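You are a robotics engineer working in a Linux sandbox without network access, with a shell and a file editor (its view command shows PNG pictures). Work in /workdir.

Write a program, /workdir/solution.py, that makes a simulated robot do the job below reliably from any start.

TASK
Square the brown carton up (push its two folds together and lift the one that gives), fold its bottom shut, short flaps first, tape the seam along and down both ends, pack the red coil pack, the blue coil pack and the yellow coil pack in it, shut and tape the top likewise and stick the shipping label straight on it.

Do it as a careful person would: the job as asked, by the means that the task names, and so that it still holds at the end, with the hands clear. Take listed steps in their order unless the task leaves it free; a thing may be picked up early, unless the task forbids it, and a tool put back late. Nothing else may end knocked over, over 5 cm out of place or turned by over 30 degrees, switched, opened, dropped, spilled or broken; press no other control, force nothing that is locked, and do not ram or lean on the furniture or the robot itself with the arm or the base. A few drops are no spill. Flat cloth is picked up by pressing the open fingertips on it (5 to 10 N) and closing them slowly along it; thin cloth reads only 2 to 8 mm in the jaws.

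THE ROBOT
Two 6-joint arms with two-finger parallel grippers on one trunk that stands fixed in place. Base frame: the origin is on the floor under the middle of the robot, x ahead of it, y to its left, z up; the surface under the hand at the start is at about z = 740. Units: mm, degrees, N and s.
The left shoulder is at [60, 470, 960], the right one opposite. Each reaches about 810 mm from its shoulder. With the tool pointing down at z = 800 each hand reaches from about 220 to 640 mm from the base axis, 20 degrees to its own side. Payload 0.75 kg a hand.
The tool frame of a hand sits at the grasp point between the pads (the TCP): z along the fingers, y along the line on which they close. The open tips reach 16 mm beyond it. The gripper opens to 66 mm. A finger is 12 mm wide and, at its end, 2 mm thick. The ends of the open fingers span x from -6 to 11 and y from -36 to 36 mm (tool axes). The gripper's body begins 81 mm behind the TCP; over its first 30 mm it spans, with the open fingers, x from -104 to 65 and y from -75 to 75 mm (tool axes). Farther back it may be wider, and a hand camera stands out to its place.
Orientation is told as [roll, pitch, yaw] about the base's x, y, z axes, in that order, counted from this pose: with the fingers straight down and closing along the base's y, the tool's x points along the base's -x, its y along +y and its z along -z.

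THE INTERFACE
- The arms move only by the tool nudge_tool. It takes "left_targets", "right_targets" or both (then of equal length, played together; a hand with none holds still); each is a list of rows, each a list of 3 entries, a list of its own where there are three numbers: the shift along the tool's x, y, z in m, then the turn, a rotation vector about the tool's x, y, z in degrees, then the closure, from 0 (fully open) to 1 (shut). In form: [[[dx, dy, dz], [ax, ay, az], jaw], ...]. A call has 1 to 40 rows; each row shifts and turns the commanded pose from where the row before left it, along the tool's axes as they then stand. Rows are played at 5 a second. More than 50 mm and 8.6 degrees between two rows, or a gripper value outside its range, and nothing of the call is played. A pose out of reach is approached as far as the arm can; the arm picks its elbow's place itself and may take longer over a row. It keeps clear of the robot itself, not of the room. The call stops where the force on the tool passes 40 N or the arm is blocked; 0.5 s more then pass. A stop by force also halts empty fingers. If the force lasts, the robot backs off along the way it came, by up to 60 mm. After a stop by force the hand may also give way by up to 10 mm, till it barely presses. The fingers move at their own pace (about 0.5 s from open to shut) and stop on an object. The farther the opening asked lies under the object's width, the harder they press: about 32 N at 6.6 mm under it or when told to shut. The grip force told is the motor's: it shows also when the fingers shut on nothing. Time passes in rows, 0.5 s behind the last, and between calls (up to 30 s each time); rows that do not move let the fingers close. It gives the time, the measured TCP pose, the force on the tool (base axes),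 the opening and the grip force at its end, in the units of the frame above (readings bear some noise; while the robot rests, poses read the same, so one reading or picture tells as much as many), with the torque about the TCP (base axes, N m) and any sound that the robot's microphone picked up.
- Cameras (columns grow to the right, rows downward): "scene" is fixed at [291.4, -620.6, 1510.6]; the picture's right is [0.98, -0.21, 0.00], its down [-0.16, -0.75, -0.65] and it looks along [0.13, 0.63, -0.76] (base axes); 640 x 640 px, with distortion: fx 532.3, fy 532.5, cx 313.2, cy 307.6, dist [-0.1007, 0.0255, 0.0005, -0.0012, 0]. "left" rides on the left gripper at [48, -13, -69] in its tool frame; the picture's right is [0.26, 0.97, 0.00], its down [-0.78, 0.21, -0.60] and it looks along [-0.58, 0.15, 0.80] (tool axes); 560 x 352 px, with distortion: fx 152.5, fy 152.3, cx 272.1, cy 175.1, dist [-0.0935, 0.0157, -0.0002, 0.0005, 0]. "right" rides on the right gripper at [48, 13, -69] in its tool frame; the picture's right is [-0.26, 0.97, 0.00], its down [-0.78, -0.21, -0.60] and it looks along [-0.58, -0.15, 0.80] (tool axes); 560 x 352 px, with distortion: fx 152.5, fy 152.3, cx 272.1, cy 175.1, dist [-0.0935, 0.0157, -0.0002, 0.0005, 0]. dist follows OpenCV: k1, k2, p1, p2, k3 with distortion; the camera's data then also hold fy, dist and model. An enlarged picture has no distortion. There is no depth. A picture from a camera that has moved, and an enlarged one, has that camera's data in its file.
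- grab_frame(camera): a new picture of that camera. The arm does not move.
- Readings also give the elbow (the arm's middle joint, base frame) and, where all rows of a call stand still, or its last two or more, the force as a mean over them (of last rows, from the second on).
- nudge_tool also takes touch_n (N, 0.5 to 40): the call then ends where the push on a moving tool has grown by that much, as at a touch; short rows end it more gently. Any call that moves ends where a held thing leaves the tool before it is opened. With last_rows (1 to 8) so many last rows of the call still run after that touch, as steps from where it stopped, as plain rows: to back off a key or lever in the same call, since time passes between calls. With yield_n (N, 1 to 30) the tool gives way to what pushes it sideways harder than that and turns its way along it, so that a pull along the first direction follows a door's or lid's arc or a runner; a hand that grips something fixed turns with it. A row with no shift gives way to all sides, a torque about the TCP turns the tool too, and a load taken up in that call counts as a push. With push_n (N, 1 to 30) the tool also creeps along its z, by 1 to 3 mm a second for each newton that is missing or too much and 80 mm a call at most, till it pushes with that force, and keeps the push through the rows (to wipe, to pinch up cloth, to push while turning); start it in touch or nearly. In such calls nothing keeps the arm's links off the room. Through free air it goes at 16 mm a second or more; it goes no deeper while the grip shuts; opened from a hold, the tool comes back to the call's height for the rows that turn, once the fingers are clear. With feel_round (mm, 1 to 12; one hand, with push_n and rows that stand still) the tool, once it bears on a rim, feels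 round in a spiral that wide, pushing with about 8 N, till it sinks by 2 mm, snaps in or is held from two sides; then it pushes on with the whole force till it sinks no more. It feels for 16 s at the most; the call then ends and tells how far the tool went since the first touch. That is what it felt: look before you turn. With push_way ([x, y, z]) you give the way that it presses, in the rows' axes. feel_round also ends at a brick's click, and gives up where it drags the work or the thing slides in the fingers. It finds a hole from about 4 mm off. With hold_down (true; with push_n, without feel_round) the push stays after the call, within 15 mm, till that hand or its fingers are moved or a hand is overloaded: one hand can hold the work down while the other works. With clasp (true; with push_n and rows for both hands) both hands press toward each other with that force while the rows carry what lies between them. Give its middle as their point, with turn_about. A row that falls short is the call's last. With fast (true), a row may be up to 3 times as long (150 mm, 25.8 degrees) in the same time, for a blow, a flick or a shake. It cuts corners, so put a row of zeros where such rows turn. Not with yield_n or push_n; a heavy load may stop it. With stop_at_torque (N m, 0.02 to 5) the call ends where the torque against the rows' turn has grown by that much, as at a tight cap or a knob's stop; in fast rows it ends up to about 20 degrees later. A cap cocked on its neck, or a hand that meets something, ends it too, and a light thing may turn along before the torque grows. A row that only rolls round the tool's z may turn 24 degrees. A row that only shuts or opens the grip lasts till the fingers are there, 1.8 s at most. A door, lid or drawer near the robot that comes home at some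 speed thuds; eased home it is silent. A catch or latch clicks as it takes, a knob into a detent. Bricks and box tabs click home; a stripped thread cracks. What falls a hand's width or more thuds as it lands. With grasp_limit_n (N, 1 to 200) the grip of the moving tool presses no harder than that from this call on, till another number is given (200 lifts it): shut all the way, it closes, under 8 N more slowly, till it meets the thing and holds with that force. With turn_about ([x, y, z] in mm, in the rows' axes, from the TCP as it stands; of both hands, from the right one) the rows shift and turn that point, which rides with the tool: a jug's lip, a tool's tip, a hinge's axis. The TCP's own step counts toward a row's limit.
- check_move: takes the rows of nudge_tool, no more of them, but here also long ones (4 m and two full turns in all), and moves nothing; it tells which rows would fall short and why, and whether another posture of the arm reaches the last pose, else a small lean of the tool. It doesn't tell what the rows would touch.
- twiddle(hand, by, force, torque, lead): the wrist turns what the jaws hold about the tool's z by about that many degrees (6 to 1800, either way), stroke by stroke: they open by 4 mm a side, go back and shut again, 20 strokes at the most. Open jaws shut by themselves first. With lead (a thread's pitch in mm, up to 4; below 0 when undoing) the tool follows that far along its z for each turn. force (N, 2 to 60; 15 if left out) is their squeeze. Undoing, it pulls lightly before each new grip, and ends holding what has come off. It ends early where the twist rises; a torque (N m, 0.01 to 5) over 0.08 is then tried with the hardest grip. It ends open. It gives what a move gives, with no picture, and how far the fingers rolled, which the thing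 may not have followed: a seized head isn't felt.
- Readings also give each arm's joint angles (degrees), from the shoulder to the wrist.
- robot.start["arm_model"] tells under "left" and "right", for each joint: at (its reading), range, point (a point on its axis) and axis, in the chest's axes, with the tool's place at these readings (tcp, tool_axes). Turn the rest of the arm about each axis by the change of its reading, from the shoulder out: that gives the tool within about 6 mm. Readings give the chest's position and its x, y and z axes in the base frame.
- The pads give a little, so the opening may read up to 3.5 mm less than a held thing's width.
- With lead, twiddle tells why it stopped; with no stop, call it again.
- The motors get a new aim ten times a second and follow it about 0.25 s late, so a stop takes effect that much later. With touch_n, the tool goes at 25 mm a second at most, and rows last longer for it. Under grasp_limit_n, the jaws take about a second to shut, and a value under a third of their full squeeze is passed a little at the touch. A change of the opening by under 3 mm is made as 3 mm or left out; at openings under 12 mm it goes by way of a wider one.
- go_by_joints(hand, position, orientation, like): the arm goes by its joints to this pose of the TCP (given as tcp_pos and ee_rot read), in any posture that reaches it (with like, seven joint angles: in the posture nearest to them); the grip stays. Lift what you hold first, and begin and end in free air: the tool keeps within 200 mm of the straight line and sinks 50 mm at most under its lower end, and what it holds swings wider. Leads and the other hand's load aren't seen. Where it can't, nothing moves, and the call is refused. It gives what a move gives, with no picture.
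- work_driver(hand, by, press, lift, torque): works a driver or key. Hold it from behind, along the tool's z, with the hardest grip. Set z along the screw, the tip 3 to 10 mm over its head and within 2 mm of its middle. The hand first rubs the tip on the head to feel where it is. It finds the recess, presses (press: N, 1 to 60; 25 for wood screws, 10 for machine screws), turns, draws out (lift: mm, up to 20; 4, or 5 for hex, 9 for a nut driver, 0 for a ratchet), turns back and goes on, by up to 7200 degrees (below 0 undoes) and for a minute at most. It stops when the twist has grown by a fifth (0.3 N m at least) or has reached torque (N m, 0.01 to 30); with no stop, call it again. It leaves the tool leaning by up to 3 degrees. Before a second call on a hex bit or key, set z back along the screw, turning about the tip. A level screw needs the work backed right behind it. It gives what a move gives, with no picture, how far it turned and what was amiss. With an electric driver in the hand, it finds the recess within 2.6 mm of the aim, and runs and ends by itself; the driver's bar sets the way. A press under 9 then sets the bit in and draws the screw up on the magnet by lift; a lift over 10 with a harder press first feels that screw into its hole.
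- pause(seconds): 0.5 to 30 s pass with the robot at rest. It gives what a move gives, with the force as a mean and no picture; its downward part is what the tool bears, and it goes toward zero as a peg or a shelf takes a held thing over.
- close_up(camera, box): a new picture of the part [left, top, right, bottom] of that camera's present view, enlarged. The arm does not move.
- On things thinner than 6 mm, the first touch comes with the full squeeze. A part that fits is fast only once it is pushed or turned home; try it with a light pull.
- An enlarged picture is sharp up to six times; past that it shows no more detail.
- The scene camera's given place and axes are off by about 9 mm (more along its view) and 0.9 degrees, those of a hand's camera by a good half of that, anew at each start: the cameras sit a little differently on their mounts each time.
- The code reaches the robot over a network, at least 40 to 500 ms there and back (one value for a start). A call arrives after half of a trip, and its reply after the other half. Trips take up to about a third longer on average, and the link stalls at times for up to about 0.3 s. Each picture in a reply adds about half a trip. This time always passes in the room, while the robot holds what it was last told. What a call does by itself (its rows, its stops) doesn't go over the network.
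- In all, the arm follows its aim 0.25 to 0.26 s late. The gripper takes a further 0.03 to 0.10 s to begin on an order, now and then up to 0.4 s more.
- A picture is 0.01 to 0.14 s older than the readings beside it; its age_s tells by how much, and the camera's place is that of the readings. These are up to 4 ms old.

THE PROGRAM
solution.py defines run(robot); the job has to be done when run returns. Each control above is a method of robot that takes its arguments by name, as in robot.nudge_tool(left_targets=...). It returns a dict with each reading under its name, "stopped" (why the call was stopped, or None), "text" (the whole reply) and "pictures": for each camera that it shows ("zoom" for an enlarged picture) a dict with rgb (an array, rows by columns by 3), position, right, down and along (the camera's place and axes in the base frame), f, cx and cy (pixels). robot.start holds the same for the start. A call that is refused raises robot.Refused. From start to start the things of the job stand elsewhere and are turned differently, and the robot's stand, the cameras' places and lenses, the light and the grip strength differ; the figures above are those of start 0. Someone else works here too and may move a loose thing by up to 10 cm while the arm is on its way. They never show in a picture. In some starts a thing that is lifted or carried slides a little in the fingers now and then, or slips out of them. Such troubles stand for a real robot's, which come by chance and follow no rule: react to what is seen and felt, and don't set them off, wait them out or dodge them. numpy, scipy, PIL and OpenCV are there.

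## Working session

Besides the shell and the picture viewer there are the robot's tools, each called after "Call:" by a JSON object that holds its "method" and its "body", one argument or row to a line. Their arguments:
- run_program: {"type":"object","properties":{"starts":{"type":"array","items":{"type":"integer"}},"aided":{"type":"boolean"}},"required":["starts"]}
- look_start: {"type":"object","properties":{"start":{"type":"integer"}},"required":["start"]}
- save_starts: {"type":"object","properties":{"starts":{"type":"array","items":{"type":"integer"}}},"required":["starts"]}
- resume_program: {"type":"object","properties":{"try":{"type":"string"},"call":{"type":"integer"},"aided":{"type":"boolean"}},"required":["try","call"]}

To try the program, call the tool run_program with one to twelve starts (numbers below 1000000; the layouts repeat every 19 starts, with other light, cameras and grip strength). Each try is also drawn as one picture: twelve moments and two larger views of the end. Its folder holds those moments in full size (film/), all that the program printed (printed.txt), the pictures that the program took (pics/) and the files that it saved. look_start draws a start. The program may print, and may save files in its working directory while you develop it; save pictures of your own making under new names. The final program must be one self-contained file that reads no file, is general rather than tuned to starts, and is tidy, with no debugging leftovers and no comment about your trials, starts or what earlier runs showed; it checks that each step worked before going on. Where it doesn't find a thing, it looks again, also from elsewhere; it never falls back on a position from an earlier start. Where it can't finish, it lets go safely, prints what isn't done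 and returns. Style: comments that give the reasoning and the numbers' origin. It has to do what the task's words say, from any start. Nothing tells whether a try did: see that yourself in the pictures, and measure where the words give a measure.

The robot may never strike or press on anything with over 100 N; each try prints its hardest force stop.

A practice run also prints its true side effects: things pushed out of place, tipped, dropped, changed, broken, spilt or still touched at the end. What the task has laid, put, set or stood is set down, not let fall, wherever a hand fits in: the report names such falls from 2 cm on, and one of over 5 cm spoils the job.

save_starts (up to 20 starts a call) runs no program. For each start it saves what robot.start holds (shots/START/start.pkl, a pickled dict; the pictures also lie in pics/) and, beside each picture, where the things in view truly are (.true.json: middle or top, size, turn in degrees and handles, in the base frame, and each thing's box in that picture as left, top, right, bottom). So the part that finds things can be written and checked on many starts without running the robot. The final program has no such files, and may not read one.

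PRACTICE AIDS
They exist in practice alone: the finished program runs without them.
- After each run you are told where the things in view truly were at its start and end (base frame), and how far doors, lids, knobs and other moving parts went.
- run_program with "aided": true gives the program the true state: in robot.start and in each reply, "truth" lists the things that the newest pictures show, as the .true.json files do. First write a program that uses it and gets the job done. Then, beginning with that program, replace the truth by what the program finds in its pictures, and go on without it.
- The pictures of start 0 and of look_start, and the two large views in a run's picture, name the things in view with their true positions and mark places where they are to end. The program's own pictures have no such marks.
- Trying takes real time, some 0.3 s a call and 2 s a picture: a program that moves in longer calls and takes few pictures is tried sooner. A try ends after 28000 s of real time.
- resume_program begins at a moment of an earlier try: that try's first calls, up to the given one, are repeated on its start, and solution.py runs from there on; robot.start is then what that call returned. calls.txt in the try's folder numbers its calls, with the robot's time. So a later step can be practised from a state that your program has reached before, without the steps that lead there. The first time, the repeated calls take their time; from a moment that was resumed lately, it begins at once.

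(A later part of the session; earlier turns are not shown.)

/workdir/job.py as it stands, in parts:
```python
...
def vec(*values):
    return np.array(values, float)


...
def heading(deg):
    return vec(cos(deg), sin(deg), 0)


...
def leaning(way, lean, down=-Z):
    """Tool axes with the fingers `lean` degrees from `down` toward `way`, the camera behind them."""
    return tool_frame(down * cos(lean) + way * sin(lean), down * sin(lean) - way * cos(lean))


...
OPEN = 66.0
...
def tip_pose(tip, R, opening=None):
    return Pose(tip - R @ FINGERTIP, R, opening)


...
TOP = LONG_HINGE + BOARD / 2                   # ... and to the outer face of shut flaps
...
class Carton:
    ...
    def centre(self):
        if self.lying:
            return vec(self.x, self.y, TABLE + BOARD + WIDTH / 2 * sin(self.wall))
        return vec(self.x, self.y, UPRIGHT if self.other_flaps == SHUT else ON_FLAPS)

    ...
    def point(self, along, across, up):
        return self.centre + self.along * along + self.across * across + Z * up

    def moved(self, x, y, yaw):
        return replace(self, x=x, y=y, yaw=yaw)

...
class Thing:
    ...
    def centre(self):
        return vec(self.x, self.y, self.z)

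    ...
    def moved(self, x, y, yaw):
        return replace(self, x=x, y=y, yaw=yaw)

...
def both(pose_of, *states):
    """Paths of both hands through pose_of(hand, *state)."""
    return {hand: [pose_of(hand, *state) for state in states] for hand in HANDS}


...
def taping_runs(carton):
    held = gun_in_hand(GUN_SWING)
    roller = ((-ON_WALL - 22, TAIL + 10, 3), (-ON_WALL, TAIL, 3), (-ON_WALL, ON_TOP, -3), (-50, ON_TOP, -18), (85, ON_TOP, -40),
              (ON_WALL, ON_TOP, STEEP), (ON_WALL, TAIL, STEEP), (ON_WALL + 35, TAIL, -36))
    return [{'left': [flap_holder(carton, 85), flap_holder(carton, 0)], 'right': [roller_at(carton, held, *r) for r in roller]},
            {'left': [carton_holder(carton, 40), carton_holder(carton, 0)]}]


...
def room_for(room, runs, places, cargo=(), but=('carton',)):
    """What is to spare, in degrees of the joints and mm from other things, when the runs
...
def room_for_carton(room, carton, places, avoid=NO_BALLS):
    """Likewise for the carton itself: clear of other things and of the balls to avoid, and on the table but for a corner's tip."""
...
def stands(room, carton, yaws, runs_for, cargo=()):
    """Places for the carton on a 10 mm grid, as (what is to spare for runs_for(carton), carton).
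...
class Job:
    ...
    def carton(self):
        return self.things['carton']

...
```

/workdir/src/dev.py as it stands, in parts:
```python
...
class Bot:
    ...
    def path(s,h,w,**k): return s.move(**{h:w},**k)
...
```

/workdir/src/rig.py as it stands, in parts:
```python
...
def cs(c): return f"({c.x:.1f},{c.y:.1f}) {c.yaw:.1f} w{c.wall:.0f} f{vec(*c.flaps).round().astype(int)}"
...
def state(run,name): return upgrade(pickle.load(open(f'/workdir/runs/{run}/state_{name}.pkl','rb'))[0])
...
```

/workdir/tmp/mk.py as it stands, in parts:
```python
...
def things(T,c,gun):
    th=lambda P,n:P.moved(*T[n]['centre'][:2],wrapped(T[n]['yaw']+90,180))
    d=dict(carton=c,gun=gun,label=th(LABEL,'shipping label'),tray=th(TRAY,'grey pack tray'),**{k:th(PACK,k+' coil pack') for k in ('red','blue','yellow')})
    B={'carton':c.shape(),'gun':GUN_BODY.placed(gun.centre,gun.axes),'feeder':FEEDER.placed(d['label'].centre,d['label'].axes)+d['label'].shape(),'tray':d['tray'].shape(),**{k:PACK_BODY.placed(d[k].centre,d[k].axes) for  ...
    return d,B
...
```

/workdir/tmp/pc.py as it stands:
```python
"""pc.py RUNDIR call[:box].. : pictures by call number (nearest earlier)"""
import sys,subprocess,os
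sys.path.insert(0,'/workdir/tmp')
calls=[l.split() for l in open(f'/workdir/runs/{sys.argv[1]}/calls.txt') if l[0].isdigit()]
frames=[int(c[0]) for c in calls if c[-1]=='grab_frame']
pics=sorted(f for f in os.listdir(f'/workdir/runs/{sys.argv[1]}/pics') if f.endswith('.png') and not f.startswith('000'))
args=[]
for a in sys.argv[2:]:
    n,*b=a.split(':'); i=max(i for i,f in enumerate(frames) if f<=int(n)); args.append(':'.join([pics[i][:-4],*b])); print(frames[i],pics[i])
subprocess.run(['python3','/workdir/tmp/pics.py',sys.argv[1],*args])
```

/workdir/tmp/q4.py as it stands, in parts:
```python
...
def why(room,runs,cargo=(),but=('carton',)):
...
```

View /workdir/runs/115_start4019/film.png

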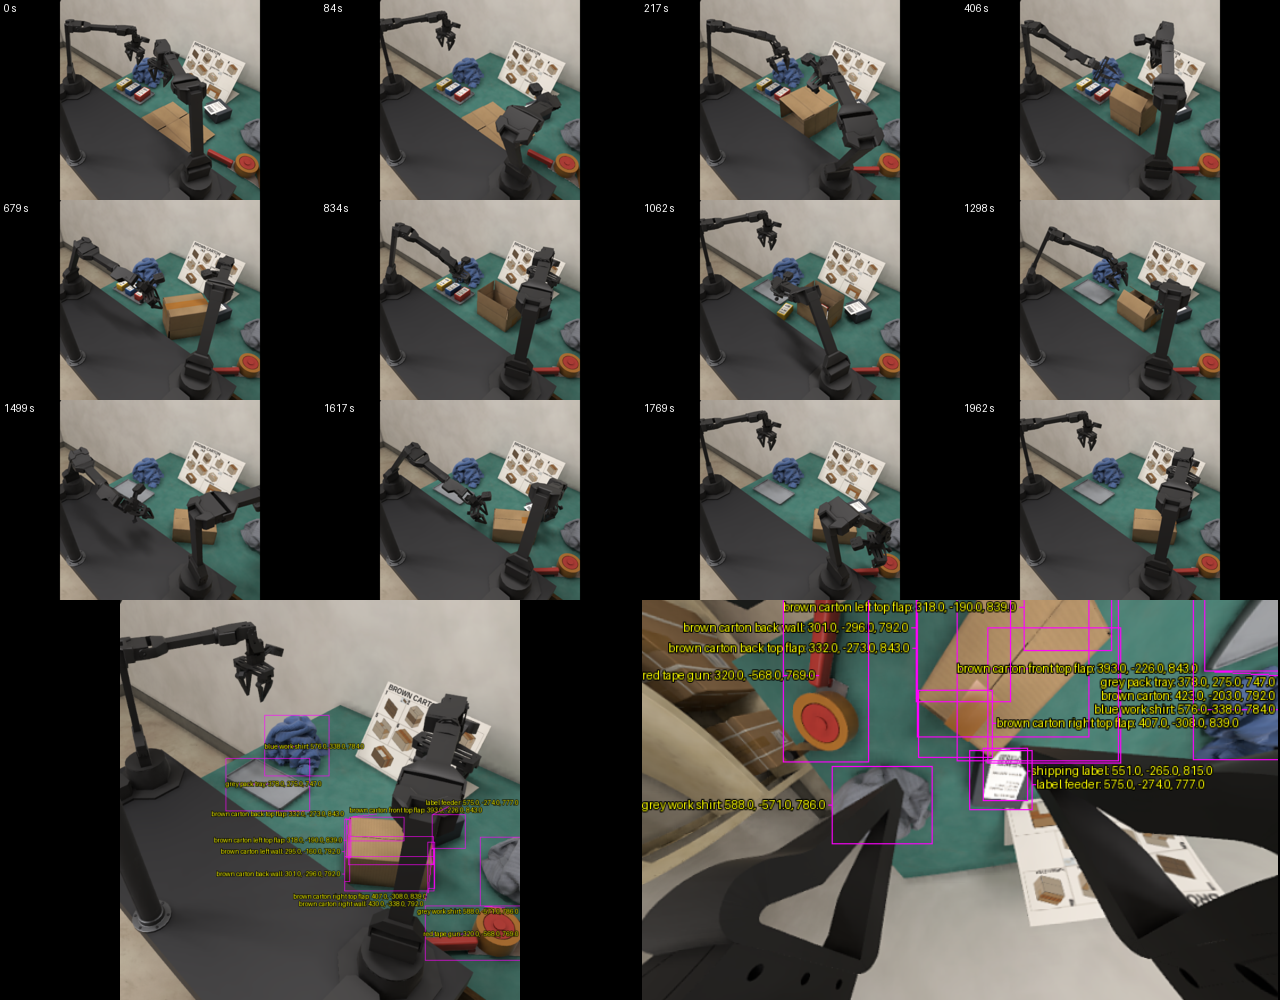

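```bash
cd /workdir; sed -n 1,127p parts/20_arm.py; grep -n "def leaning" -A8 parts/10_geometry.py
```

```text
# -------------------------------------------------------------------------------- kinematics

HANDS = ('left', 'right')
SIDE, OTHER = {'left': -1, 'right': 1}, {'left': 'right', 'right': 'left'}
# Link lengths and joint ranges as robot.start['arm_model'] gives them. The elbow sits 11.25 degrees
# off the upper arm's line. The model's third joint is a dummy and is left out.
SHOULDER = {'left': vec(60, 470, 960), 'right': vec(60, -470, 960)}
UPPER_ARM, FOREARM, HAND, ELBOW_OFFSET = 305.9, 300.0, 199.7, 11.25
JOINT_RANGE = vec([-175, -104, 2, -175, -105, -175], [175, 70, 178, 175, 126, 175])
FINGERS_DOWN = np.diag([-1.0, 1.0, -1.0])      # the tool's axes at roll = pitch = yaw = 0
OPEN = 66.0
FINGERTIP = vec(2.5, 0, 16)                    # the middle between the fingers' ends, in tool axes

# A pose of the tool; `opening` None keeps the fingers as they are.
Pose = namedtuple('Pose', 'p R opening', defaults=[None])
Chain = namedtuple('Chain', 'p R elbow wrist axes')


def tip_pose(tip, R, opening=None):
    return Pose(tip - R @ FINGERTIP, R, opening)


def shifted(pose, by):
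    return pose._replace(p=pose.p + by)


def between(a, b, t):
    return Pose(a.p + (b.p - a.p) * t, a.R @ turned(turn_of(a.R.T @ b.R) * t), b.opening)


def forward(hand, q):
    """Tool pose, elbow, wrist and joint axes for any array of postures."""
    side = SIDE[hand]
    base = about(2, side * q[..., 0])
    elbow = SHOULDER[hand] + (base @ about(1, q[..., 1] + ELBOW_OFFSET))[..., 2] * UPPER_ARM
    fore = base @ about(1, q[..., 1] + q[..., 2])
    wrist = elbow + fore[..., 2] * FOREARM
    rolled = fore @ about(2, side * q[..., 3])
    R = rolled @ about(1, q[..., 4]) @ about(2, side * q[..., 5])
    axes = [side * base[..., 2], base[..., 1], base[..., 1], side * fore[..., 2], rolled[..., 1], side * R[..., 2]]
    return Chain(wrist + R[..., 2] * HAND, R, elbow, wrist, np.stack(axes, -2))


def inverse(hand, p, R):
    """Both elbow-up postures (wrist bent one way or the other) for any array of poses.

    A pose out of reach gives the stretched arm; `room_in_joints` tells.
    """
    side = SIDE[hand]
    w = p - R[..., 2] * HAND - SHOULDER[hand]
    span = np.linalg.norm(w, axis=-1)
    swing = np.degrees(np.arctan2(w[..., 1], w[..., 0]))
    slope = np.degrees(np.arctan2(np.hypot(w[..., 0], w[..., 1]), w[..., 2]))
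    upper, lower = (np.degrees(np.arccos(np.clip((a * a + span * span - b * b) / (2 * a * span), -1, 1)))
                    for a, b in ((UPPER_ARM, FOREARM), (FOREARM, UPPER_ARM)))
    M = np.swapaxes(about(2, swing) @ about(1, slope + lower), -1, -2) @ R
    postures = []
    for way in (1, -1):
        roll = np.degrees(np.arctan2(way * M[..., 1, 2], way * M[..., 0, 2]))
        bend = way * np.degrees(np.arccos(np.clip(M[..., 2, 2], -1, 1)))
        twist = np.degrees(np.arctan2(way * M[..., 2, 1], -way * M[..., 2, 0]))
        postures.append(np.stack([side * swing, slope - upper - ELBOW_OFFSET, upper + lower + ELBOW_OFFSET,
                                  side * roll, bend, side * twist], -1))
    return np.stack(postures)


def nearest_posture(hand, p, R, near):
    postures = inverse(hand, p, R)
    return postures[np.abs(postures - near).sum(-1).argmin()]


def true_pose(hand, joints, errors):
    """Where the tool is when the joints read so. `errors` are the six joints' zeros, then the shift
    and the turn of the whole arm on its stand."""
    p, R = forward(hand, joints + errors[:6])[:2]
    stand = turned(errors[9:])
    return Pose(SHOULDER[hand] + errors[6:9] + stand @ (p - SHOULDER[hand]), stand @ R)


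def joints_for(hand, posture, errors):
    """What the joints read when the tool is where a flawless arm in this posture would have it."""
    p, R = forward(hand, posture)[:2]
    back = turned(-errors[9:])
    return nearest_posture(hand, SHOULDER[hand] + back @ (p - SHOULDER[hand] - errors[6:9]), back @ R, posture) - errors[:6]


def room_in_joints(q):
    """Degrees to the nearest joint limit. An elbow within 30 degrees of straight counts as one:
    there the joints' friction reads as so much force that the robot stops itself."""
    return np.minimum(np.minimum(q - JOINT_RANGE[0], JOINT_RANGE[1] - q).min(-1), q[..., 2] - ELBOW_OFFSET - 30)


def joint_torques(hand, chain, point, force):
    """N m that the joints must give for the arm to exert `force` at `point`."""
    pivots = np.array([SHOULDER[hand]] * 2 + [chain.elbow] + [chain.wrist] * 3)
    return (chain.axes * np.cross((point - pivots) / 1000, force)).sum(1)


def own_weight_torques(hand, chain):
    """N m that carry the arm itself: three links of about 0.8 kg each."""
    links = ((2, SHOULDER[hand] + (chain.elbow - SHOULDER[hand]) * 0.7, 7.8),
             (3, chain.elbow + (chain.wrist - chain.elbow) * 0.55, 7.4),
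             (6, chain.wrist + chain.R @ vec(-8, 0, 85), 7.8))
    return sum(joint_torques(hand, chain, centre, Z * weight) * (np.arange(6) < joints)
               for joints, centre, weight in links)


def hand_balls(hand, opening):
    """Balls (x, y, z, radius in tool axes) that cover the hand: fingers, rail, motor, the camera
    on its +x side and the bracket on its -x side."""
    balls = [(0, 0, -103, 30), (0, 0, -140, 38), (0, 0, -190, 42), (50, 13 * SIDE[hand], -77, 19), (-50, 0, -118, 17), (-90, 0, -116, 30)]
    for side in (-1, 1):
        y = opening / 2
        balls += [(2.5, side * (y + 1), 8, 9), (2.5, side * (y + 4), -12, 11), (0, side * (y + 6), -38, 18)]
        balls += [(x, side * out, z, radius) for x in (-10, 10) for out, z, radius in ((y + 14, -66, 17), (64, -91, 16), (34, -96, 20))]
    return vec(*balls)


def arm_balls(hand, q, tool_balls):
    """Centres and radii of balls over the arm and whatever rides on the tool, for any array of postures."""
    chain = forward(hand, q)
    on_tool = chain.p[..., None, :] + tool_balls[:, :3] @ np.swapaxes(chain.R, -1, -2)
    along = np.linspace(0, 0.8, 5)[:, None]
    on_forearm = chain.elbow[..., None, :] * (1 - along) + chain.wrist[..., None, :] * along
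    return np.concatenate([on_tool, on_forearm], -2), np.r_[tool_balls[:, 3], [42] * len(along)]


100:def leaning(way, lean, down=-Z):
101-    """Tool axes with the fingers `lean` degrees from `down` toward `way`, the camera behind them."""
102-    return tool_frame(down * cos(lean) + way * sin(lean), down * sin(lean) - way * cos(lean))
103-
104-
105-class Boxes:
106-    """A shape as a union of turned boxes, each given as (centre, axes, size)."""
107-
108-    def __init__(self, boxes=()):
```

```bash
cd /workdir; sed -n 2145p job.py; sed -n 2133p job.py; cat > tmp/s2.py <<'E'
import sys; sys.path.insert(0,'/workdir/tmp')
from q4 import *
def fh(a,lean,dy):
    return lambda carton,up: tip_pose(carton.point(a, -2, TOP + 8.5 + up), leaning(heading(carton.yaw + dy), lean), OPEN)
for r in sys.argv[1:]:
  for s in ('s6','s14'):
    J=state('115_start'+r,s); c=J.carton; out=[]
    for a,lean,dy in ((-60,50,-8),(-85,50,-8),(-85,55,-8),(-85,45,-8),(-85,50,-14)):
        job.flap_holder=fh(a,lean,dy)
        S=stands(J.room,c,range(-55,-14,5),taping_runs,cargo); v,b=max(S,key=lambda e:e[0]); n=sum(x>3 for x,_ in S)
        out.append(f'{v:.0f}/{n} ({b.x},{b.y},{b.yaw}) {why(J.room,taping_runs(b),cargo)[0]}')
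    print(r,s,' | '.join(out),flush=True)
E
python3 tmp/s2.py 4019 4013 4020 4010 & python3 tmp/s2.py 4014 4016 4018 4027; wait
```

```text
        body.shift('left', 0, settle=3)
            body.go('left', flap_holder(carton, up), step=6, settle=2)
4019 s6 12/45 (360.0,-190.0,-35) 12 ljoint p0 q1 w38 | 12/69 (350.0,-210.0,-35) 12 ljoint p0 q1 w40 | 13/80 (350.0,-200.0,-30) 13 rjoint p2 q4 w83 | 12/48 (360.0,-190.0,-35) 12 rjoint p5 q4 w85 | 13/77 (350.0,-200.0,-30) 13 rjoint p2 q4 w83
4014 s6 9/36 (370.0,-190.0,-35) 9 rjoint p2 q4 w85 | 11/70 (380.0,-210.0,-40) 11 rjoint p5 q4 w85 | 12/91 (380.0,-220.0,-40) 12 rjoint p5 q4 w85 | 9/41 (370.0,-190.0,-35) 9 rjoint p2 q4 w85 | 12/82 (380.0,-220.0,-40) 12 rjoint p5 q4 w85
4019 s14 6/8 (340.0,-240.0,-50) 6 r fixed p7 b77 | 6/9 (340.0,-240.0,-50) 6 r fixed p7 b77 | 6/9 (340.0,-240.0,-50) 6 r fixed p7 b77 | 6/8 (340.0,-240.0,-50) 6 r fixed p7 b77 | 6/9 (340.0,-240.0,-50) 6 r fixed p7 b77
4014 s14 14/104 (390.0,-210.0,-40) 14 ljoint p0 q1 w27 | 15/122 (390.0,-220.0,-40) 15 ljoint p1 q1 w36 | 15/131 (390.0,-220.0,-40) 15 ljoint p1 q1 w36 | 14/109 (390.0,-210.0,-40) 14 r label p0 b82 | 15/128 (390.0,-220.0,-40) 15 ljoint p1 q1 w36
4013 s6 11/41 (350.0,-190.0,-35) 11 rjoint p5 q4 w85 | 12/54 (350.0,-200.0,-35) 12 rjoint p5 q4 w84 | 12/61 (350.0,-200.0,-35) 12 rjoint p5 q4 w84 | 11/42 (350.0,-190.0,-35) 11 rjoint p5 q4 w85 | 12/60 (350.0,-200.0,-35) 12 rjoint p5 q4 w84
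4016 s6 10/54 (360.0,-190.0,-35) 12 ljoint p0 q1 w38 | 11/96 (380.0,-210.0,-40) 11 rjoint p5 q4 w85 | 13/122 (370.0,-220.0,-35) 13 ljoint p0 q1 w36 | 10/59 (360.0,-190.0,-35) 12 rjoint p5 q4 w85 | 12/112 (380.0,-220.0,-40) 12 rjoint p5 q4 w85
4013 s14 6/2 (340.0,-240.0,-50) 6 r fixed p7 b77 | 6/2 (340.0,-240.0,-50) 6 r fixed p7 b77 | 6/2 (340.0,-240.0,-50) 6 r fixed p7 b77 | 6/2 (340.0,-240.0,-50) 6 r fixed p7 b77 | 6/2 (340.0,-240.0,-50) 6 r fixed p7 b77
4016 s14 21/136 (390.0,-170.0,-35) 21 rjoint p0 q4 w72 | 21/160 (390.0,-170.0,-35) 21 rjoint p0 q4 w72 | 21/172 (390.0,-170.0,-35) 21 rjoint p0 q4 w72 | 21/143 (390.0,-170.0,-35) 21 rjoint p0 q4 w72 | 16/168 (390.0,-180.0,-35) 16 ljoint p1 q1 w21
4020 s6 12/52 (360.0,-190.0,-35) 12 ljoint p0 q1 w38 | 13/86 (360.0,-200.0,-35) 13 rjoint p5 q4 w84 | 14/105 (360.0,-220.0,-35) 14 ljoint p0 q1 w37 | 12/56 (360.0,-190.0,-35) 12 rjoint p5 q4 w85 | 14/98 (360.0,-210.0,-35) 14 rjoint p5 q4 w84
4018 s6 12/54 (360.0,-190.0,-35) 12 ljoint p0 q1 w38 | 13/96 (360.0,-200.0,-35) 13 rjoint p5 q4 w84 | 14/122 (360.0,-220.0,-35) 14 ljoint p0 q1 w37 | 12/59 (360.0,-190.0,-35) 12 rjoint p5 q4 w85 | 14/112 (360.0,-210.0,-35) 14 rjoint p5 q4 w84
4020 s14 8/11 (360.0,-240.0,-45) 8 ljoint p0 q1 w28 | 8/13 (360.0,-240.0,-45) 8 r label p0 b82 | 8/15 (360.0,-240.0,-45) 8 r label p0 b82 | 8/12 (360.0,-240.0,-45) 8 r label p0 b82 | 8/14 (360.0,-240.0,-45) 8 r label p0 b82
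4018 s14 11/25 (390.0,-150.0,-30) 11 rjoint p0 q4 w71 | 11/25 (390.0,-150.0,-30) 11 rjoint p0 q4 w71 | 11/25 (390.0,-150.0,-30) 11 rjoint p0 q4 w71 | 11/25 (390.0,-150.0,-30) 11 rjoint p0 q4 w71 | 11/25 (390.0,-150.0,-30) 11 rjoint p0 q4 w71
4010 s6 9/36 (370.0,-190.0,-35) 9 rjoint p2 q4 w85 | 11/70 (380.0,-210.0,-40) 11 rjoint p5 q4 w85 | 12/91 (380.0,-220.0,-40) 12 rjoint p5 q4 w85 | 9/41 (370.0,-190.0,-35) 9 rjoint p2 q4 w85 | 12/82 (380.0,-220.0,-40) 12 rjoint p5 q4 w85
4027 s6 12/53 (360.0,-190.0,-35) 12 ljoint p0 q1 w38 | 13/92 (360.0,-200.0,-35) 13 rjoint p5 q4 w84 | 14/115 (360.0,-220.0,-35) 14 ljoint p0 q1 w37 | 12/58 (360.0,-190.0,-35) 12 rjoint p5 q4 w85 | 14/106 (360.0,-210.0,-35) 14 rjoint p5 q4 w84
4010 s14 18/165 (390.0,-200.0,-40) 18 ljoint p1 q1 w36 | 19/204 (400.0,-200.0,-35) 19 ljoint p1 q1 w30 | 19/226 (400.0,-200.0,-35) 19 ljoint p1 q1 w30 | 19/176 (400.0,-190.0,-35) 19 rjoint p0 q4 w70 | 19/220 (400.0,-200.0,-35) 19 ljoint p1 q1 w24
4027 s14 15/28 (370.0,-200.0,-40) 15 r fixed p6 b53 | 15/29 (370.0,-200.0,-40) 15 r fixed p6 b53 | 15/31 (370.0,-200.0,-40) 15 r fixed p6 b53 | 15/29 (370.0,-200.0,-40) 15 r fixed p6 b53 | 14/30 (370.0,-200.0,-40) 14 ljoint p1 q1 w19
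```

```bash
cd /workdir; grep -h "tape \[" runs/115_*/log.txt | sed 's/.*128,-6/128,-6/' | cut -c1-100 | head -30; sed -n 1693p job.py; grep -n -B6 -A6 TROUBLE runs/115_start4013/log.txt | cut -c1-220
```

```text
128,-6F-12:r![ 0  1 11] 128,-43F-14:r 128,-43F-12:s 165,-33:![-12  -1   2]
128,-6F-9:r![-2  1 10] 128,-43F-11:r 128,-43F-9:![ 2 -1 -9] 128,-43F-9:s![  0  -2 -10] 165,-33:![-11
128,-6F-3:r 128,-28F-5:r 128,-43F-5:r 128,-43F-3:s 165,-33:![-11  -1  10]
128,-6F-12:r![9 2 9] 128,-43F-14:r 128,-43F-12:s![12  0 -5] 165,-33:![-10  -2   5]
128,-6F-12:r 128,-28F-14:r 128,-43F-14:r 128,-43F-12:s![ 8 -4 -9] 165,-33:![-20  -1   9]
[647] tape [76.  2.] [ 4. -5. -9.] -146,-43:![  4  -5 -13] -128,-43F5:r -128,-29F6:r -128,-10F6:r -1
128,-6F-18:r![13  0  1] 128,-28F-20:r![13  0 -6] 128,-43F-20:![14 -1 -7] 128,-43F-18:r![16 -2 -6] 12
128,-6F-15:r![12  0  0] 128,-28F-17:r![12  0 -6] 128,-43F-17:r![11 -1 -5] 128,-43F-15:r![12 -1 -6] 1
128,-6F-15:r![ 6  1 10] 128,-43F-17:r 128,-43F-15:s 165,-33:![-16  -1   8]
128,-6F-15:r![ 7  1 10] 128,-43F-17:r 128,-43F-15:r 128,-43F-15:s 165,-33:![-15  -2   5]
128,-6F-15:r 128,-28F-17:r 128,-43F-17:r 128,-43F-15:s
128,-6F-12:r 128,-28F-14:r 128,-43F-14:r 128,-43F-12:![ 4 -1 -9] 128,-43F-12:s![  3  -2 -10] 165,-33
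128,-6F-15:r 128,-43F-17:r 128,-43F-15:s 165,-33:![-15  -5   7]
128,-6F-9:r 128,-28F-11:![  0   1 -11] 128,-43F-11:r 128,-43F-9:srsr 165,-33:![-14  -6  -1]
128,-6F-9:r 128,-43F-11:r 128,-43F-9:s 165,-33:![-13   1   4]
128,-6F-12:r 128,-28F-14:r 128,-43F-14:r 128,-43F-12:![10 -1 -7] 128,-43F-12:s![ 12  -3 -10] 165,-33
128,-6F-12:r 128,-43F-14:r 128,-43F-12:![10  0 -5] 128,-43F-12:![12 -1 -6] 128,-43F-12:s![11 -2 -7] 
128,-6F-15:r 128,-28F-17:r 128,-43F-17:r 128,-43F-15:s 165,-33:![-13  -1   7]
128,-6F-12:r![ 5  2 10] 128,-43F-14:r 128,-43F-12:s 165,-33:![-10  -1   2]
128,-6F-15:r 128,-28F-17:r 128,-43F-17:r 128,-43F-15:s![ 6 -3 -9] 165,-33:![-15  -2   6]
128,-6F-15:r 128,-28F-17:r 128,-43F-17:r 128,-43F-15:s 165,-33:![-15  -3   3]
        self.go(ON_WALL - 2, ON_TOP, STEEP)
75-[593] seen (401.0,-103.9) -33.0 w92 f[86 84 41 43] 0.77 d [3. 0.] true [ 400.9 -104.9  792. ] -32.5 lt87 bt44 rt86 Ft45 lw90
76-~ tapi 401,-104,-33 -9
77-[596] find red tape gun 130 (338,-566,-46) [ 2.8 -0.2  0.8]
78-[604] find red tape gun 60 (337,-568,-46) [ 2.9 -1.2 -0.1]
79-[622] force [21. 30.] ['attempt2370', 'seal2164']
80-[647] tape [76.  2.] [ 4. -5. -9.] -146,-43:![  4  -5 -13] -128,-43F5:r -128,-29F6:r -128,-10F6:r -130,-8:r -96,16:r -50,16:r![12  1 -1] 25,16:rrrrr 70,16:rr 82,16:r 96,16:r
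81:[647] TROUBLE tape the top: the right arm cannot follow its path ['seal2164', 'tape2146', 'finish1693', 'go1656', 'go1062', 'move1056']
82-[647] recover
83-[655] heard [' snap']
84-[662] seen (401.5,-104.0) -33.0 w92 f[90 90 88 83] 0.92 d [ 1. -0.] true [ 400.4 -104.4  792. ] -32.6 lt90 Ft90 bt90 rt90 lw90
85-[672] find red tape gun 130 (336,-565,-46) [ 1.6 -0.8 -0.4]
86-## checkpoint s15 call 674 t None
87-[677] find shipping label 130 (533,-283,0) [ 1.1  0.3 -0. ]
```

```bash
cd /workdir; grep -n "def is_taped" -A24 parts/40_seeing.py; python3 tmp/pc.py 115_start4013 658 660 662 674; sed -n 68,76p runs/115_start4013/log.txt | cut -c1-200
```

```text
257:def is_taped(carton, views):
258-    """Whether no spot of the seam or of the ends below it shows as bare board. Tape is 0.25 to 0.6 more
259-    orange than the board beside it; glare or a glancing view can hide that, but not from all sides."""
260-    spots = [(along, TOP, Z) for along in range(-100, 101, 20)]
261-    spots += [(side * END, TOP - down, side * carton.along) for side in (-1, 1) for down in (12, 28)]
262-    for along, up, normal in spots:
263-        points = np.array([carton.point(along, across, up) for across in (0, -48, 48)])
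264-        tints = [view.read(view.hues[..., 0] - view.hues[..., 1], points) for view in views
265-                 if unit(view.origin - points[0]) @ normal > 0.4]
266-        if tints and 0.3 < max(tint[0] for tint in tints) and max(tint[0] - tint[1:].max() for tint in tints) < 0.1:
267-            return False
268-    return True
269-
270-
271-def find_held_gun(view):
272-    """The gun's swing in the right hand and how far it has slid along, as that hand's camera shows; None if it shows no gun."""
273-    def form_for(values):
274-        return GUN.form.placed(*gun_in_hand(*values)[:2]).placed(*view.tool[:2])
275-
276-    def overlap(values):
277-        covered = form_for(values).miss(view.origin, rays) < 0
278-        return (covered & red[rows, cols]).sum() / (covered | red[rows, cols]).sum()
279-
280-    # The hub is dull in the shade, so here all counts as red that is redder than board and tape.
281-    red = view.lit & (view.hues @ vec(1, 0.8) > 0.11)
658 703_left.png
660 705_left.png
662 707_left.png
674 719_right.png
[522] seen (396.5,-102.3) -94.0 w90 f[0 1 2 1] 0.91 d [ 2. -1.] true [ 395.4 -103.4  792. ] -93.8 lb90 rb90 lt0 rt0 bt1 Ft0 lw90
~ fold 396,-102,-94 21
[540] seen (396.3,-102.3) -94.1 w90 f[73 72  2  1] 0.90 d [-0.  0.] true [ 395.4 -103.4  792. ] -93.8 lb90 bb90 bt1 lt76 rt76 Ft0 lw90
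## checkpoint s13 call 540 t None
~ fold  21
[572] seen (398.2,-104.4) -92.6 w90 f[86 84 42 45] 0.90 d [ 2. -2.] true [ 398.4 -104.9  792. ] -92.3 lt87 bt44 rt86 Ft46 lw90
## checkpoint s14 call 572 t None
[593] seen (401.0,-103.9) -33.0 w92 f[86 84 41 43] 0.77 d [3. 0.] true [ 400.9 -104.9  792. ] -32.5 lt87 bt44 rt86 Ft45 lw90
~ tapi 401,-104,-33 -9
```

View /workdir/tmp/z.png

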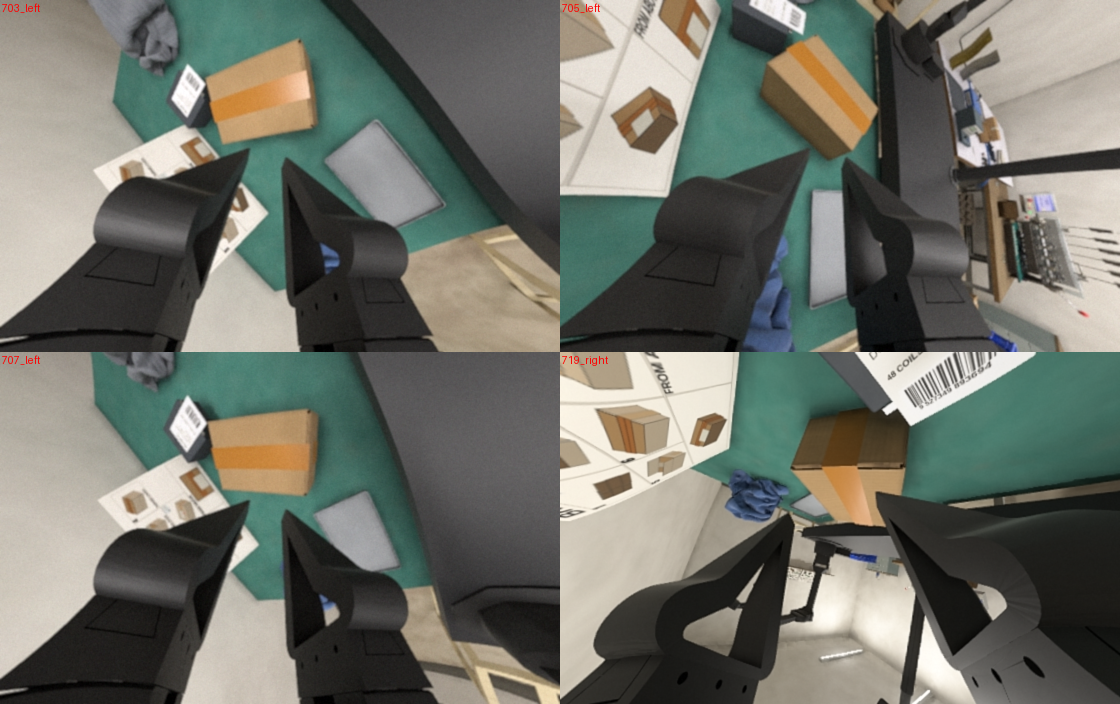

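```bash
cd /workdir; cat > tmp/s3.py <<'E'
import sys; sys.path.insert(0,'/workdir/tmp')
from q4 import *
for r in sys.argv[1:]:
    J=state('115_start'+r,'s14'); c=J.carton; room=J.room; L=J.things['label']; print(r,cs(c),'label',L.centre.round(),round(L.yaw))
    for yaw in (-90,-70,-55,-50,-45,-40,-35,-30):
        print('yaw',yaw,'x=',*range(320,421,10),'  (passing/taping)')
        o=c.moved(0,0,yaw)
        for y in range(-100,-281,-20):
            P=vec(*[(x,y,0) for x in range(320,421,10)])
            a=room_for_carton(room,o,P); b=room_for(room,[both(squeeze,(o,))],P); t=np.minimum(a,room_for(room,taping_runs(o),P,cargo))
            print(y,' '.join(f'{max(min(u,v),-9):2.0f}{"c" if u<v else " "}' for u,v in zip(a,b)),' | ',' '.join(f'{max(v,-9):2.0f}' for v in t) if yaw>-60 else '')
E
python3 tmp/s3.py 4013
```

```text
4013 (398.2,-104.4) -92.6 w90 f[86 84 42 45] label [ 533. -285.  815.] 0
yaw -90 x= 320 330 340 350 360 370 380 390 400 410 420   (passing/taping)
-100 21  22  22  22  22  22  22  22  22  22  14c  |  
-120 21  22  22  22  22  22  22  18c 10c  4c  2c  |  
-140 21  22  22  22  22  20c 13c  7c  4c -4c -9c  |  
-160 22  22  22  22  22  15c  6c -1c -4c -4c -9c  |  
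-180 22  22  22  22  22  15c  6c -1c -4c -4c -9c  |  
-200 22  22  22  22  22  16c  7c -1c -4c -4c -9c  |  
-220 22  22  22  22  21  15c  6c -1c -4c -4c -9c  |  
-240 22  21  20  19  18  16c  7c -1c -4c -4c -9c  |  
-260 18  17  16  15  12   9   6  -1c -4c -6  -9   |  
-280 14  11   9   6   2  -1  -6  -9  -9  -9  -9   |  
yaw -70 x= 320 330 340 350 360 370 380 390 400 410 420   (passing/taping)
-100  0   1   2   3   4   5   6   7   8  10  11   |  
-120  1   2   3   4   5   6   7   8   7c  5c  5c  |  
-140  2   3   4   5   6   7   8   6c -4c -9c -9c  |  
-160  4   5   6   6   7   0c -6c -7c -8c -9c -9c  |  
-180  6   7   8   9   4c -0c -6c -7c -9c -9c -9c  |  
-200  9   9  10  10c  2c -4c -6c -7c -9c -9c -9c  |  
-220 12  12  13  10c  2c -4c -6c -7c -9c -9c -9c  |  
-240 12c 15  16  10c  2c -4c -6c -7c -9c -9c -9c  |  
-260 12c 19  19  10c  2c -4c -4c -4c -9c -9c -9c  |  
-280 12c 18  17  14c  7c  3c -2c -4c -9c -9c -9c  |  
yaw -55 x= 320 330 340 350 360 370 380 390 400 410 420   (passing/taping)
-100 -9  -8   2   4   4   3   3   3   3   3   3   |  -9 -9 -9 -9 -9 -9 -9 -9 -9 -9 -9
-120 -9  -8   2   6   6   5   5   5   5   5   6   |  -9 -9 -9 -9 -9 -9 -9 -9 -9 -9 -9
-140 -9  -8   2   8   8   8   8   8   1  -1  -9c  |  -9 -9 -9 -9 -9 -9 -9 -9 -9 -9 -9
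-160 -9  -8   2  11  10   4  -2c -8c -8c -8c -9c  |  -9 -9 -9 -9 -9 -9 -9 -9 -9 -9 -9
-180 -9  -8   2   3c -2c -3c -3c -9c -9c -9c -9c  |  -9 -9 -9 -9 -9 -9 -9 -9 -9 -9 -9
-200 -9  -8   2   1c -6c -7c -7c -9c -9c -9c -9c  |  -9 -9 -9 -9 -9 -9 -9 -9 -9 -9 -9
-220 -9  -8   2   0c -6c -7c -7c -9c -9c -9c -9c  |  -9 -9 -9 -9 -9 -9 -9 -9 -9 -9 -9
-240 -9  -8   2   0c -6c -7c -7c -9c -9c -9c -9c  |  -9 -9 -9 -9 -9 -9 -9 -9 -9 -9 -9
-260 -9  -8   2   1c -6c -7c -7c -9c -9c -9c -9c  |  -7 -9 -9 -9 -9 -9 -9 -9 -9 -9 -9
-280 -9  -8   2   1c -4c -4c -6c -9c -9c -9c -9c  |  -9 -9 -9 -9 -9 -9 -9 -9 -9 -9 -9
yaw -50 x= 320 330 340 350 360 370 380 390 400 410 420   (passing/taping)
-100 -9  -9  -9  -2   8   8   8   7   7   7   6   |  -9 -9 -9 -9 -9 -9 -9 -9 -9 -9 -9
-120 -9  -9  -9  -2   8  10  10   9   9   9   6   |  -9 -9 -9 -9 -9 -9 -9 -9 -9 -9 -9
-140 -9  -9  -9  -2   8  12  12  10   5c -1c -3c  |  -9 -9 -9 -9 -9 -9 -9 -9 -9 -9 -9
-160 -9  -9  -9  -2   8   9c  3c  1c -6  -8c -9c  |  -9 -9 -9 -9 -9 -9 -9 -9 -9 -9 -9
-180 -9  -9  -9  -2   5c -2  -8c -9c -9c -9c -9c  |  -9 -9 -9 -9 -9 -9 -9 -9 -9 -9 -9
-200 -9  -9  -9  -3c -7c -7c -8c -9c -9c -9c -9c  |  -9 -9 -9 -9 -9 -9 -9 -9 -9 -9 -9
-220 -9  -9  -9  -3c -7c -7c -8c -9c -9c -9c -9c  |  -9 -9 -7 -6 -7 -9 -9 -9 -9 -9 -9
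-240 -9  -9  -9  -3c -7c -7c -8c -9c -9c -9c -9c  |  -9 -4  6 -3 -7 -7 -9 -9 -9 -9 -9
-260 -9  -9  -9  -2c -7c -7c -8c -9c -9c -9c -9c  |  -9 -4 -2 -7 -9 -9 -9 -9 -9 -9 -9
-280 -9  -9  -9  -2  -5c -5c -8c -9c -9c -9c -9c  |  -9 -9 -9 -9 -9 -9 -9 -9 -9 -9 -9
yaw -45 x= 320 330 340 350 360 370 380 390 400 410 420   (passing/taping)
-100 -9  -9  -9  -9  -5   5  13  12  12  11  11   |  -9 -9 -9 -9 -9 -9 -9 -9 -9 -9 -9
-120 -9  -9  -9  -9  -5   5  15  14  14  11   5c  |  -9 -9 -9 -9 -9 -9 -9 -9 -9 -9 -9
-140 -9  -9  -9  -9  -5   5  15  11c  4c -1  -2   |  -9 -9 -9 -9 -9 -9 -9 -9 -9 -9 -9
-160 -9  -9  -9  -9  -5   5   7  -2  -5c -9c -9c  |  -9 -9 -9 -9 -9 -9 -9 -9 -9 -9 -9
-180 -9  -9  -9  -9  -5  -0c -7c -8c -8c -9c -9c  |  -9 -9 -9 -9 -9 -9 -9 -9 -9 -9 -9
-200 -9  -9  -9  -9  -5  -3c -9c -9c -9c -9c -9c  |  -9 -9 -9 -9 -9 -9 -9 -9 -9 -9 -9
-220 -9  -9  -9  -9  -7c -7c -9c -9c -9c -9c -9c  |  -9 -9 -5 -5 -9 -9 -9 -9 -9 -9 -9
-240 -9  -9  -9  -9  -7c -7c -9c -9c -9c -9c -9c  |  -9 -9 -5 -5 -7 -7 -9 -9 -9 -9 -9
-260 -9  -9  -9  -9  -7c -7c -9c -9c -9c -9c -9c  |  -9 -9 -5 -5 -7 -8 -9 -9 -9 -9 -9
-280 -9  -9  -9  -9  -7c -7c -9c -9c -9c -9c -9c  |  -9 -9 -9 -9 -9 -9 -9 -9 -9 -9 -9
yaw -40 x= 320 330 340 350 360 370 380 390 400 410 420   (passing/taping)
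-100 -9  -9  -9  -9  -9  -7   3  13  17  17  13   |  -9 -9 -9 -9 -9 -9 -9 -9 -9 -9 -9
-120 -9  -9  -9  -9  -9  -7   3  13  15c  7c  0c  |  -9 -9 -9 -9 -9 -9 -9 -9 -9 -9 -9
-140 -9  -9  -9  -9  -9  -7   3   8  -1  -1  -5c  |  -9 -9 -9 -9 -9 -9 -9 -9 -9 -9 -9
-160 -9  -9  -9  -9  -9  -7   3  -0c -7c -7c -7c  |  -9 -9 -9 -9 -9 -9 -9 -9 -9 -9 -9
-180 -9  -9  -9  -9  -9  -7  -2c -6  -9c -9c -9c  |  -9 -9 -9 -9 -9 -9 -9 -9 -9 -9 -9
-200 -9  -9  -9  -9  -9  -7  -9c -9c -9c -9c -9c  |  -9 -9 -9 -9 -9 -9 -9 -9 -9 -9 -9
-220 -9  -9  -9  -9  -9  -7  -9c -9c -9c -9c -9c  |  -9 -9 -9 -9 -9 -9 -9 -9 -9 -9 -9
-240 -9  -9  -9  -9  -9  -7  -9c -9c -9c -9c -9c  |  -9 -9 -9 -9 -9 -9 -9 -9 -9 -9 -9
-260 -9  -9  -9  -9  -9  -7  -9c -9c -9c -9c -9c  |  -9 -9 -9 -9 -9 -9 -9 -9 -9 -9 -9
-280 -9  -9  -9  -9  -9  -9  -9  -9c -9c -9c -9c  |  -9 -9 -9 -9 -9 -9 -9 -9 -9 -9 -9
yaw -35 x= 320 330 340 350 360 370 380 390 400 410 420   (passing/taping)
-100 -9  -9  -9  -9  -9  -9  -8   2  12  10   4   |  -9 -9 -9 -9 -9 -9 -9 -9 -9 -9 -9
-120 -9  -9  -9  -9  -9  -9  -8   2   9c  4c  2   |  -9 -9 -9 -9 -9 -9 -9 -9 -9 -9 -9
-140 -9  -9  -9  -9  -9  -9  -8   2   4c -4c -9c  |  -9 -9 -9 -9 -9 -9 -9 -9 -9 -9 -9
-160 -9  -9  -9  -9  -9  -9  -8  -3c -4c -4c -9c  |  -9 -9 -9 -9 -9 -9 -9 -9 -9 -9 -9
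-180 -9  -9  -9  -9  -9  -9  -8  -6c -9c -9c -9c  |  -9 -9 -9 -9 -9 -9 -9 -9 -9 -9 -9
-200 -9  -9  -9  -9  -9  -9  -8  -7c -9c -9c -9c  |  -9 -9 -9 -9 -9 -9 -9 -9 -9 -9 -9
-220 -9  -9  -9  -9  -9  -9  -9c -9c -9c -9c -9c  |  -9 -9 -9 -9 -9 -9 -9 -9 -9 -9 -9
-240 -9  -9  -9  -9  -9  -9  -9c -9c -9c -9c -9c  |  -9 -9 -9 -9 -9 -9 -9 -9 -9 -9 -9
-260 -9  -9  -9  -9  -9  -9  -9c -9c -9c -9c -9c  |  -9 -9 -9 -9 -9 -9 -9 -9 -9 -9 -9
-280 -9  -9  -9  -9  -9  -9  -9  -9  -9c -9c -9c  |  -9 -9 -9 -9 -9 -9 -9 -9 -9 -9 -9
yaw -30 x= 320 330 340 350 360 370 380 390 400 410 420   (passing/taping)
-100 -9  -9  -9  -9  -9  -9  -9  -7   3   1  -6   |  -9 -9 -9 -9 -9 -2  1  0 -6 -9 -9
-120 -9  -9  -9  -9  -9  -9  -9  -7   3   7   0c  |  -9 -9 -9 -9 -9 -9 -9 -9 -9 -9 -9
-140 -9  -9  -9  -9  -9  -9  -9  -7  -4c -7c -7c  |  -9 -9 -9 -9 -9 -9 -9 -9 -9 -9 -9
-160 -9  -9  -9  -9  -9  -9  -9  -7  -4c -9c -9c  |  -9 -9 -9 -9 -9 -9 -9 -9 -9 -9 -9
-180 -9  -9  -9  -9  -9  -9  -9  -7  -9c -9c -9c  |  -9 -9 -9 -9 -9 -9 -9 -9 -9 -9 -9
-200 -9  -9  -9  -9  -9  -9  -9  -8c -9c -9c -9c  |  -9 -9 -9 -9 -9 -9 -9 -9 -9 -9 -9
-220 -9  -9  -9  -9  -9  -9  -9c -9c -9c -9c -9c  |  -9 -9 -9 -9 -9 -9 -9 -9 -9 -9 -9
-240 -9  -9  -9  -9  -9  -9  -9c -9c -9c -9c -9c  |  -9 -9 -9 -9 -9 -9 -9 -9 -9 -9 -9
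-260 -9  -9  -9  -9  -9  -9  -9  -9  -9c -9c -9c  |  -9 -9 -9 -9 -9 -9 -9 -9 -9 -9 -9
-280 -9  -9  -9  -9  -9  -9  -9  -9  -9c -9c -9c  |  -9 -9 -9 -9 -9 -9 -9 -9 -9 -9 -9
```

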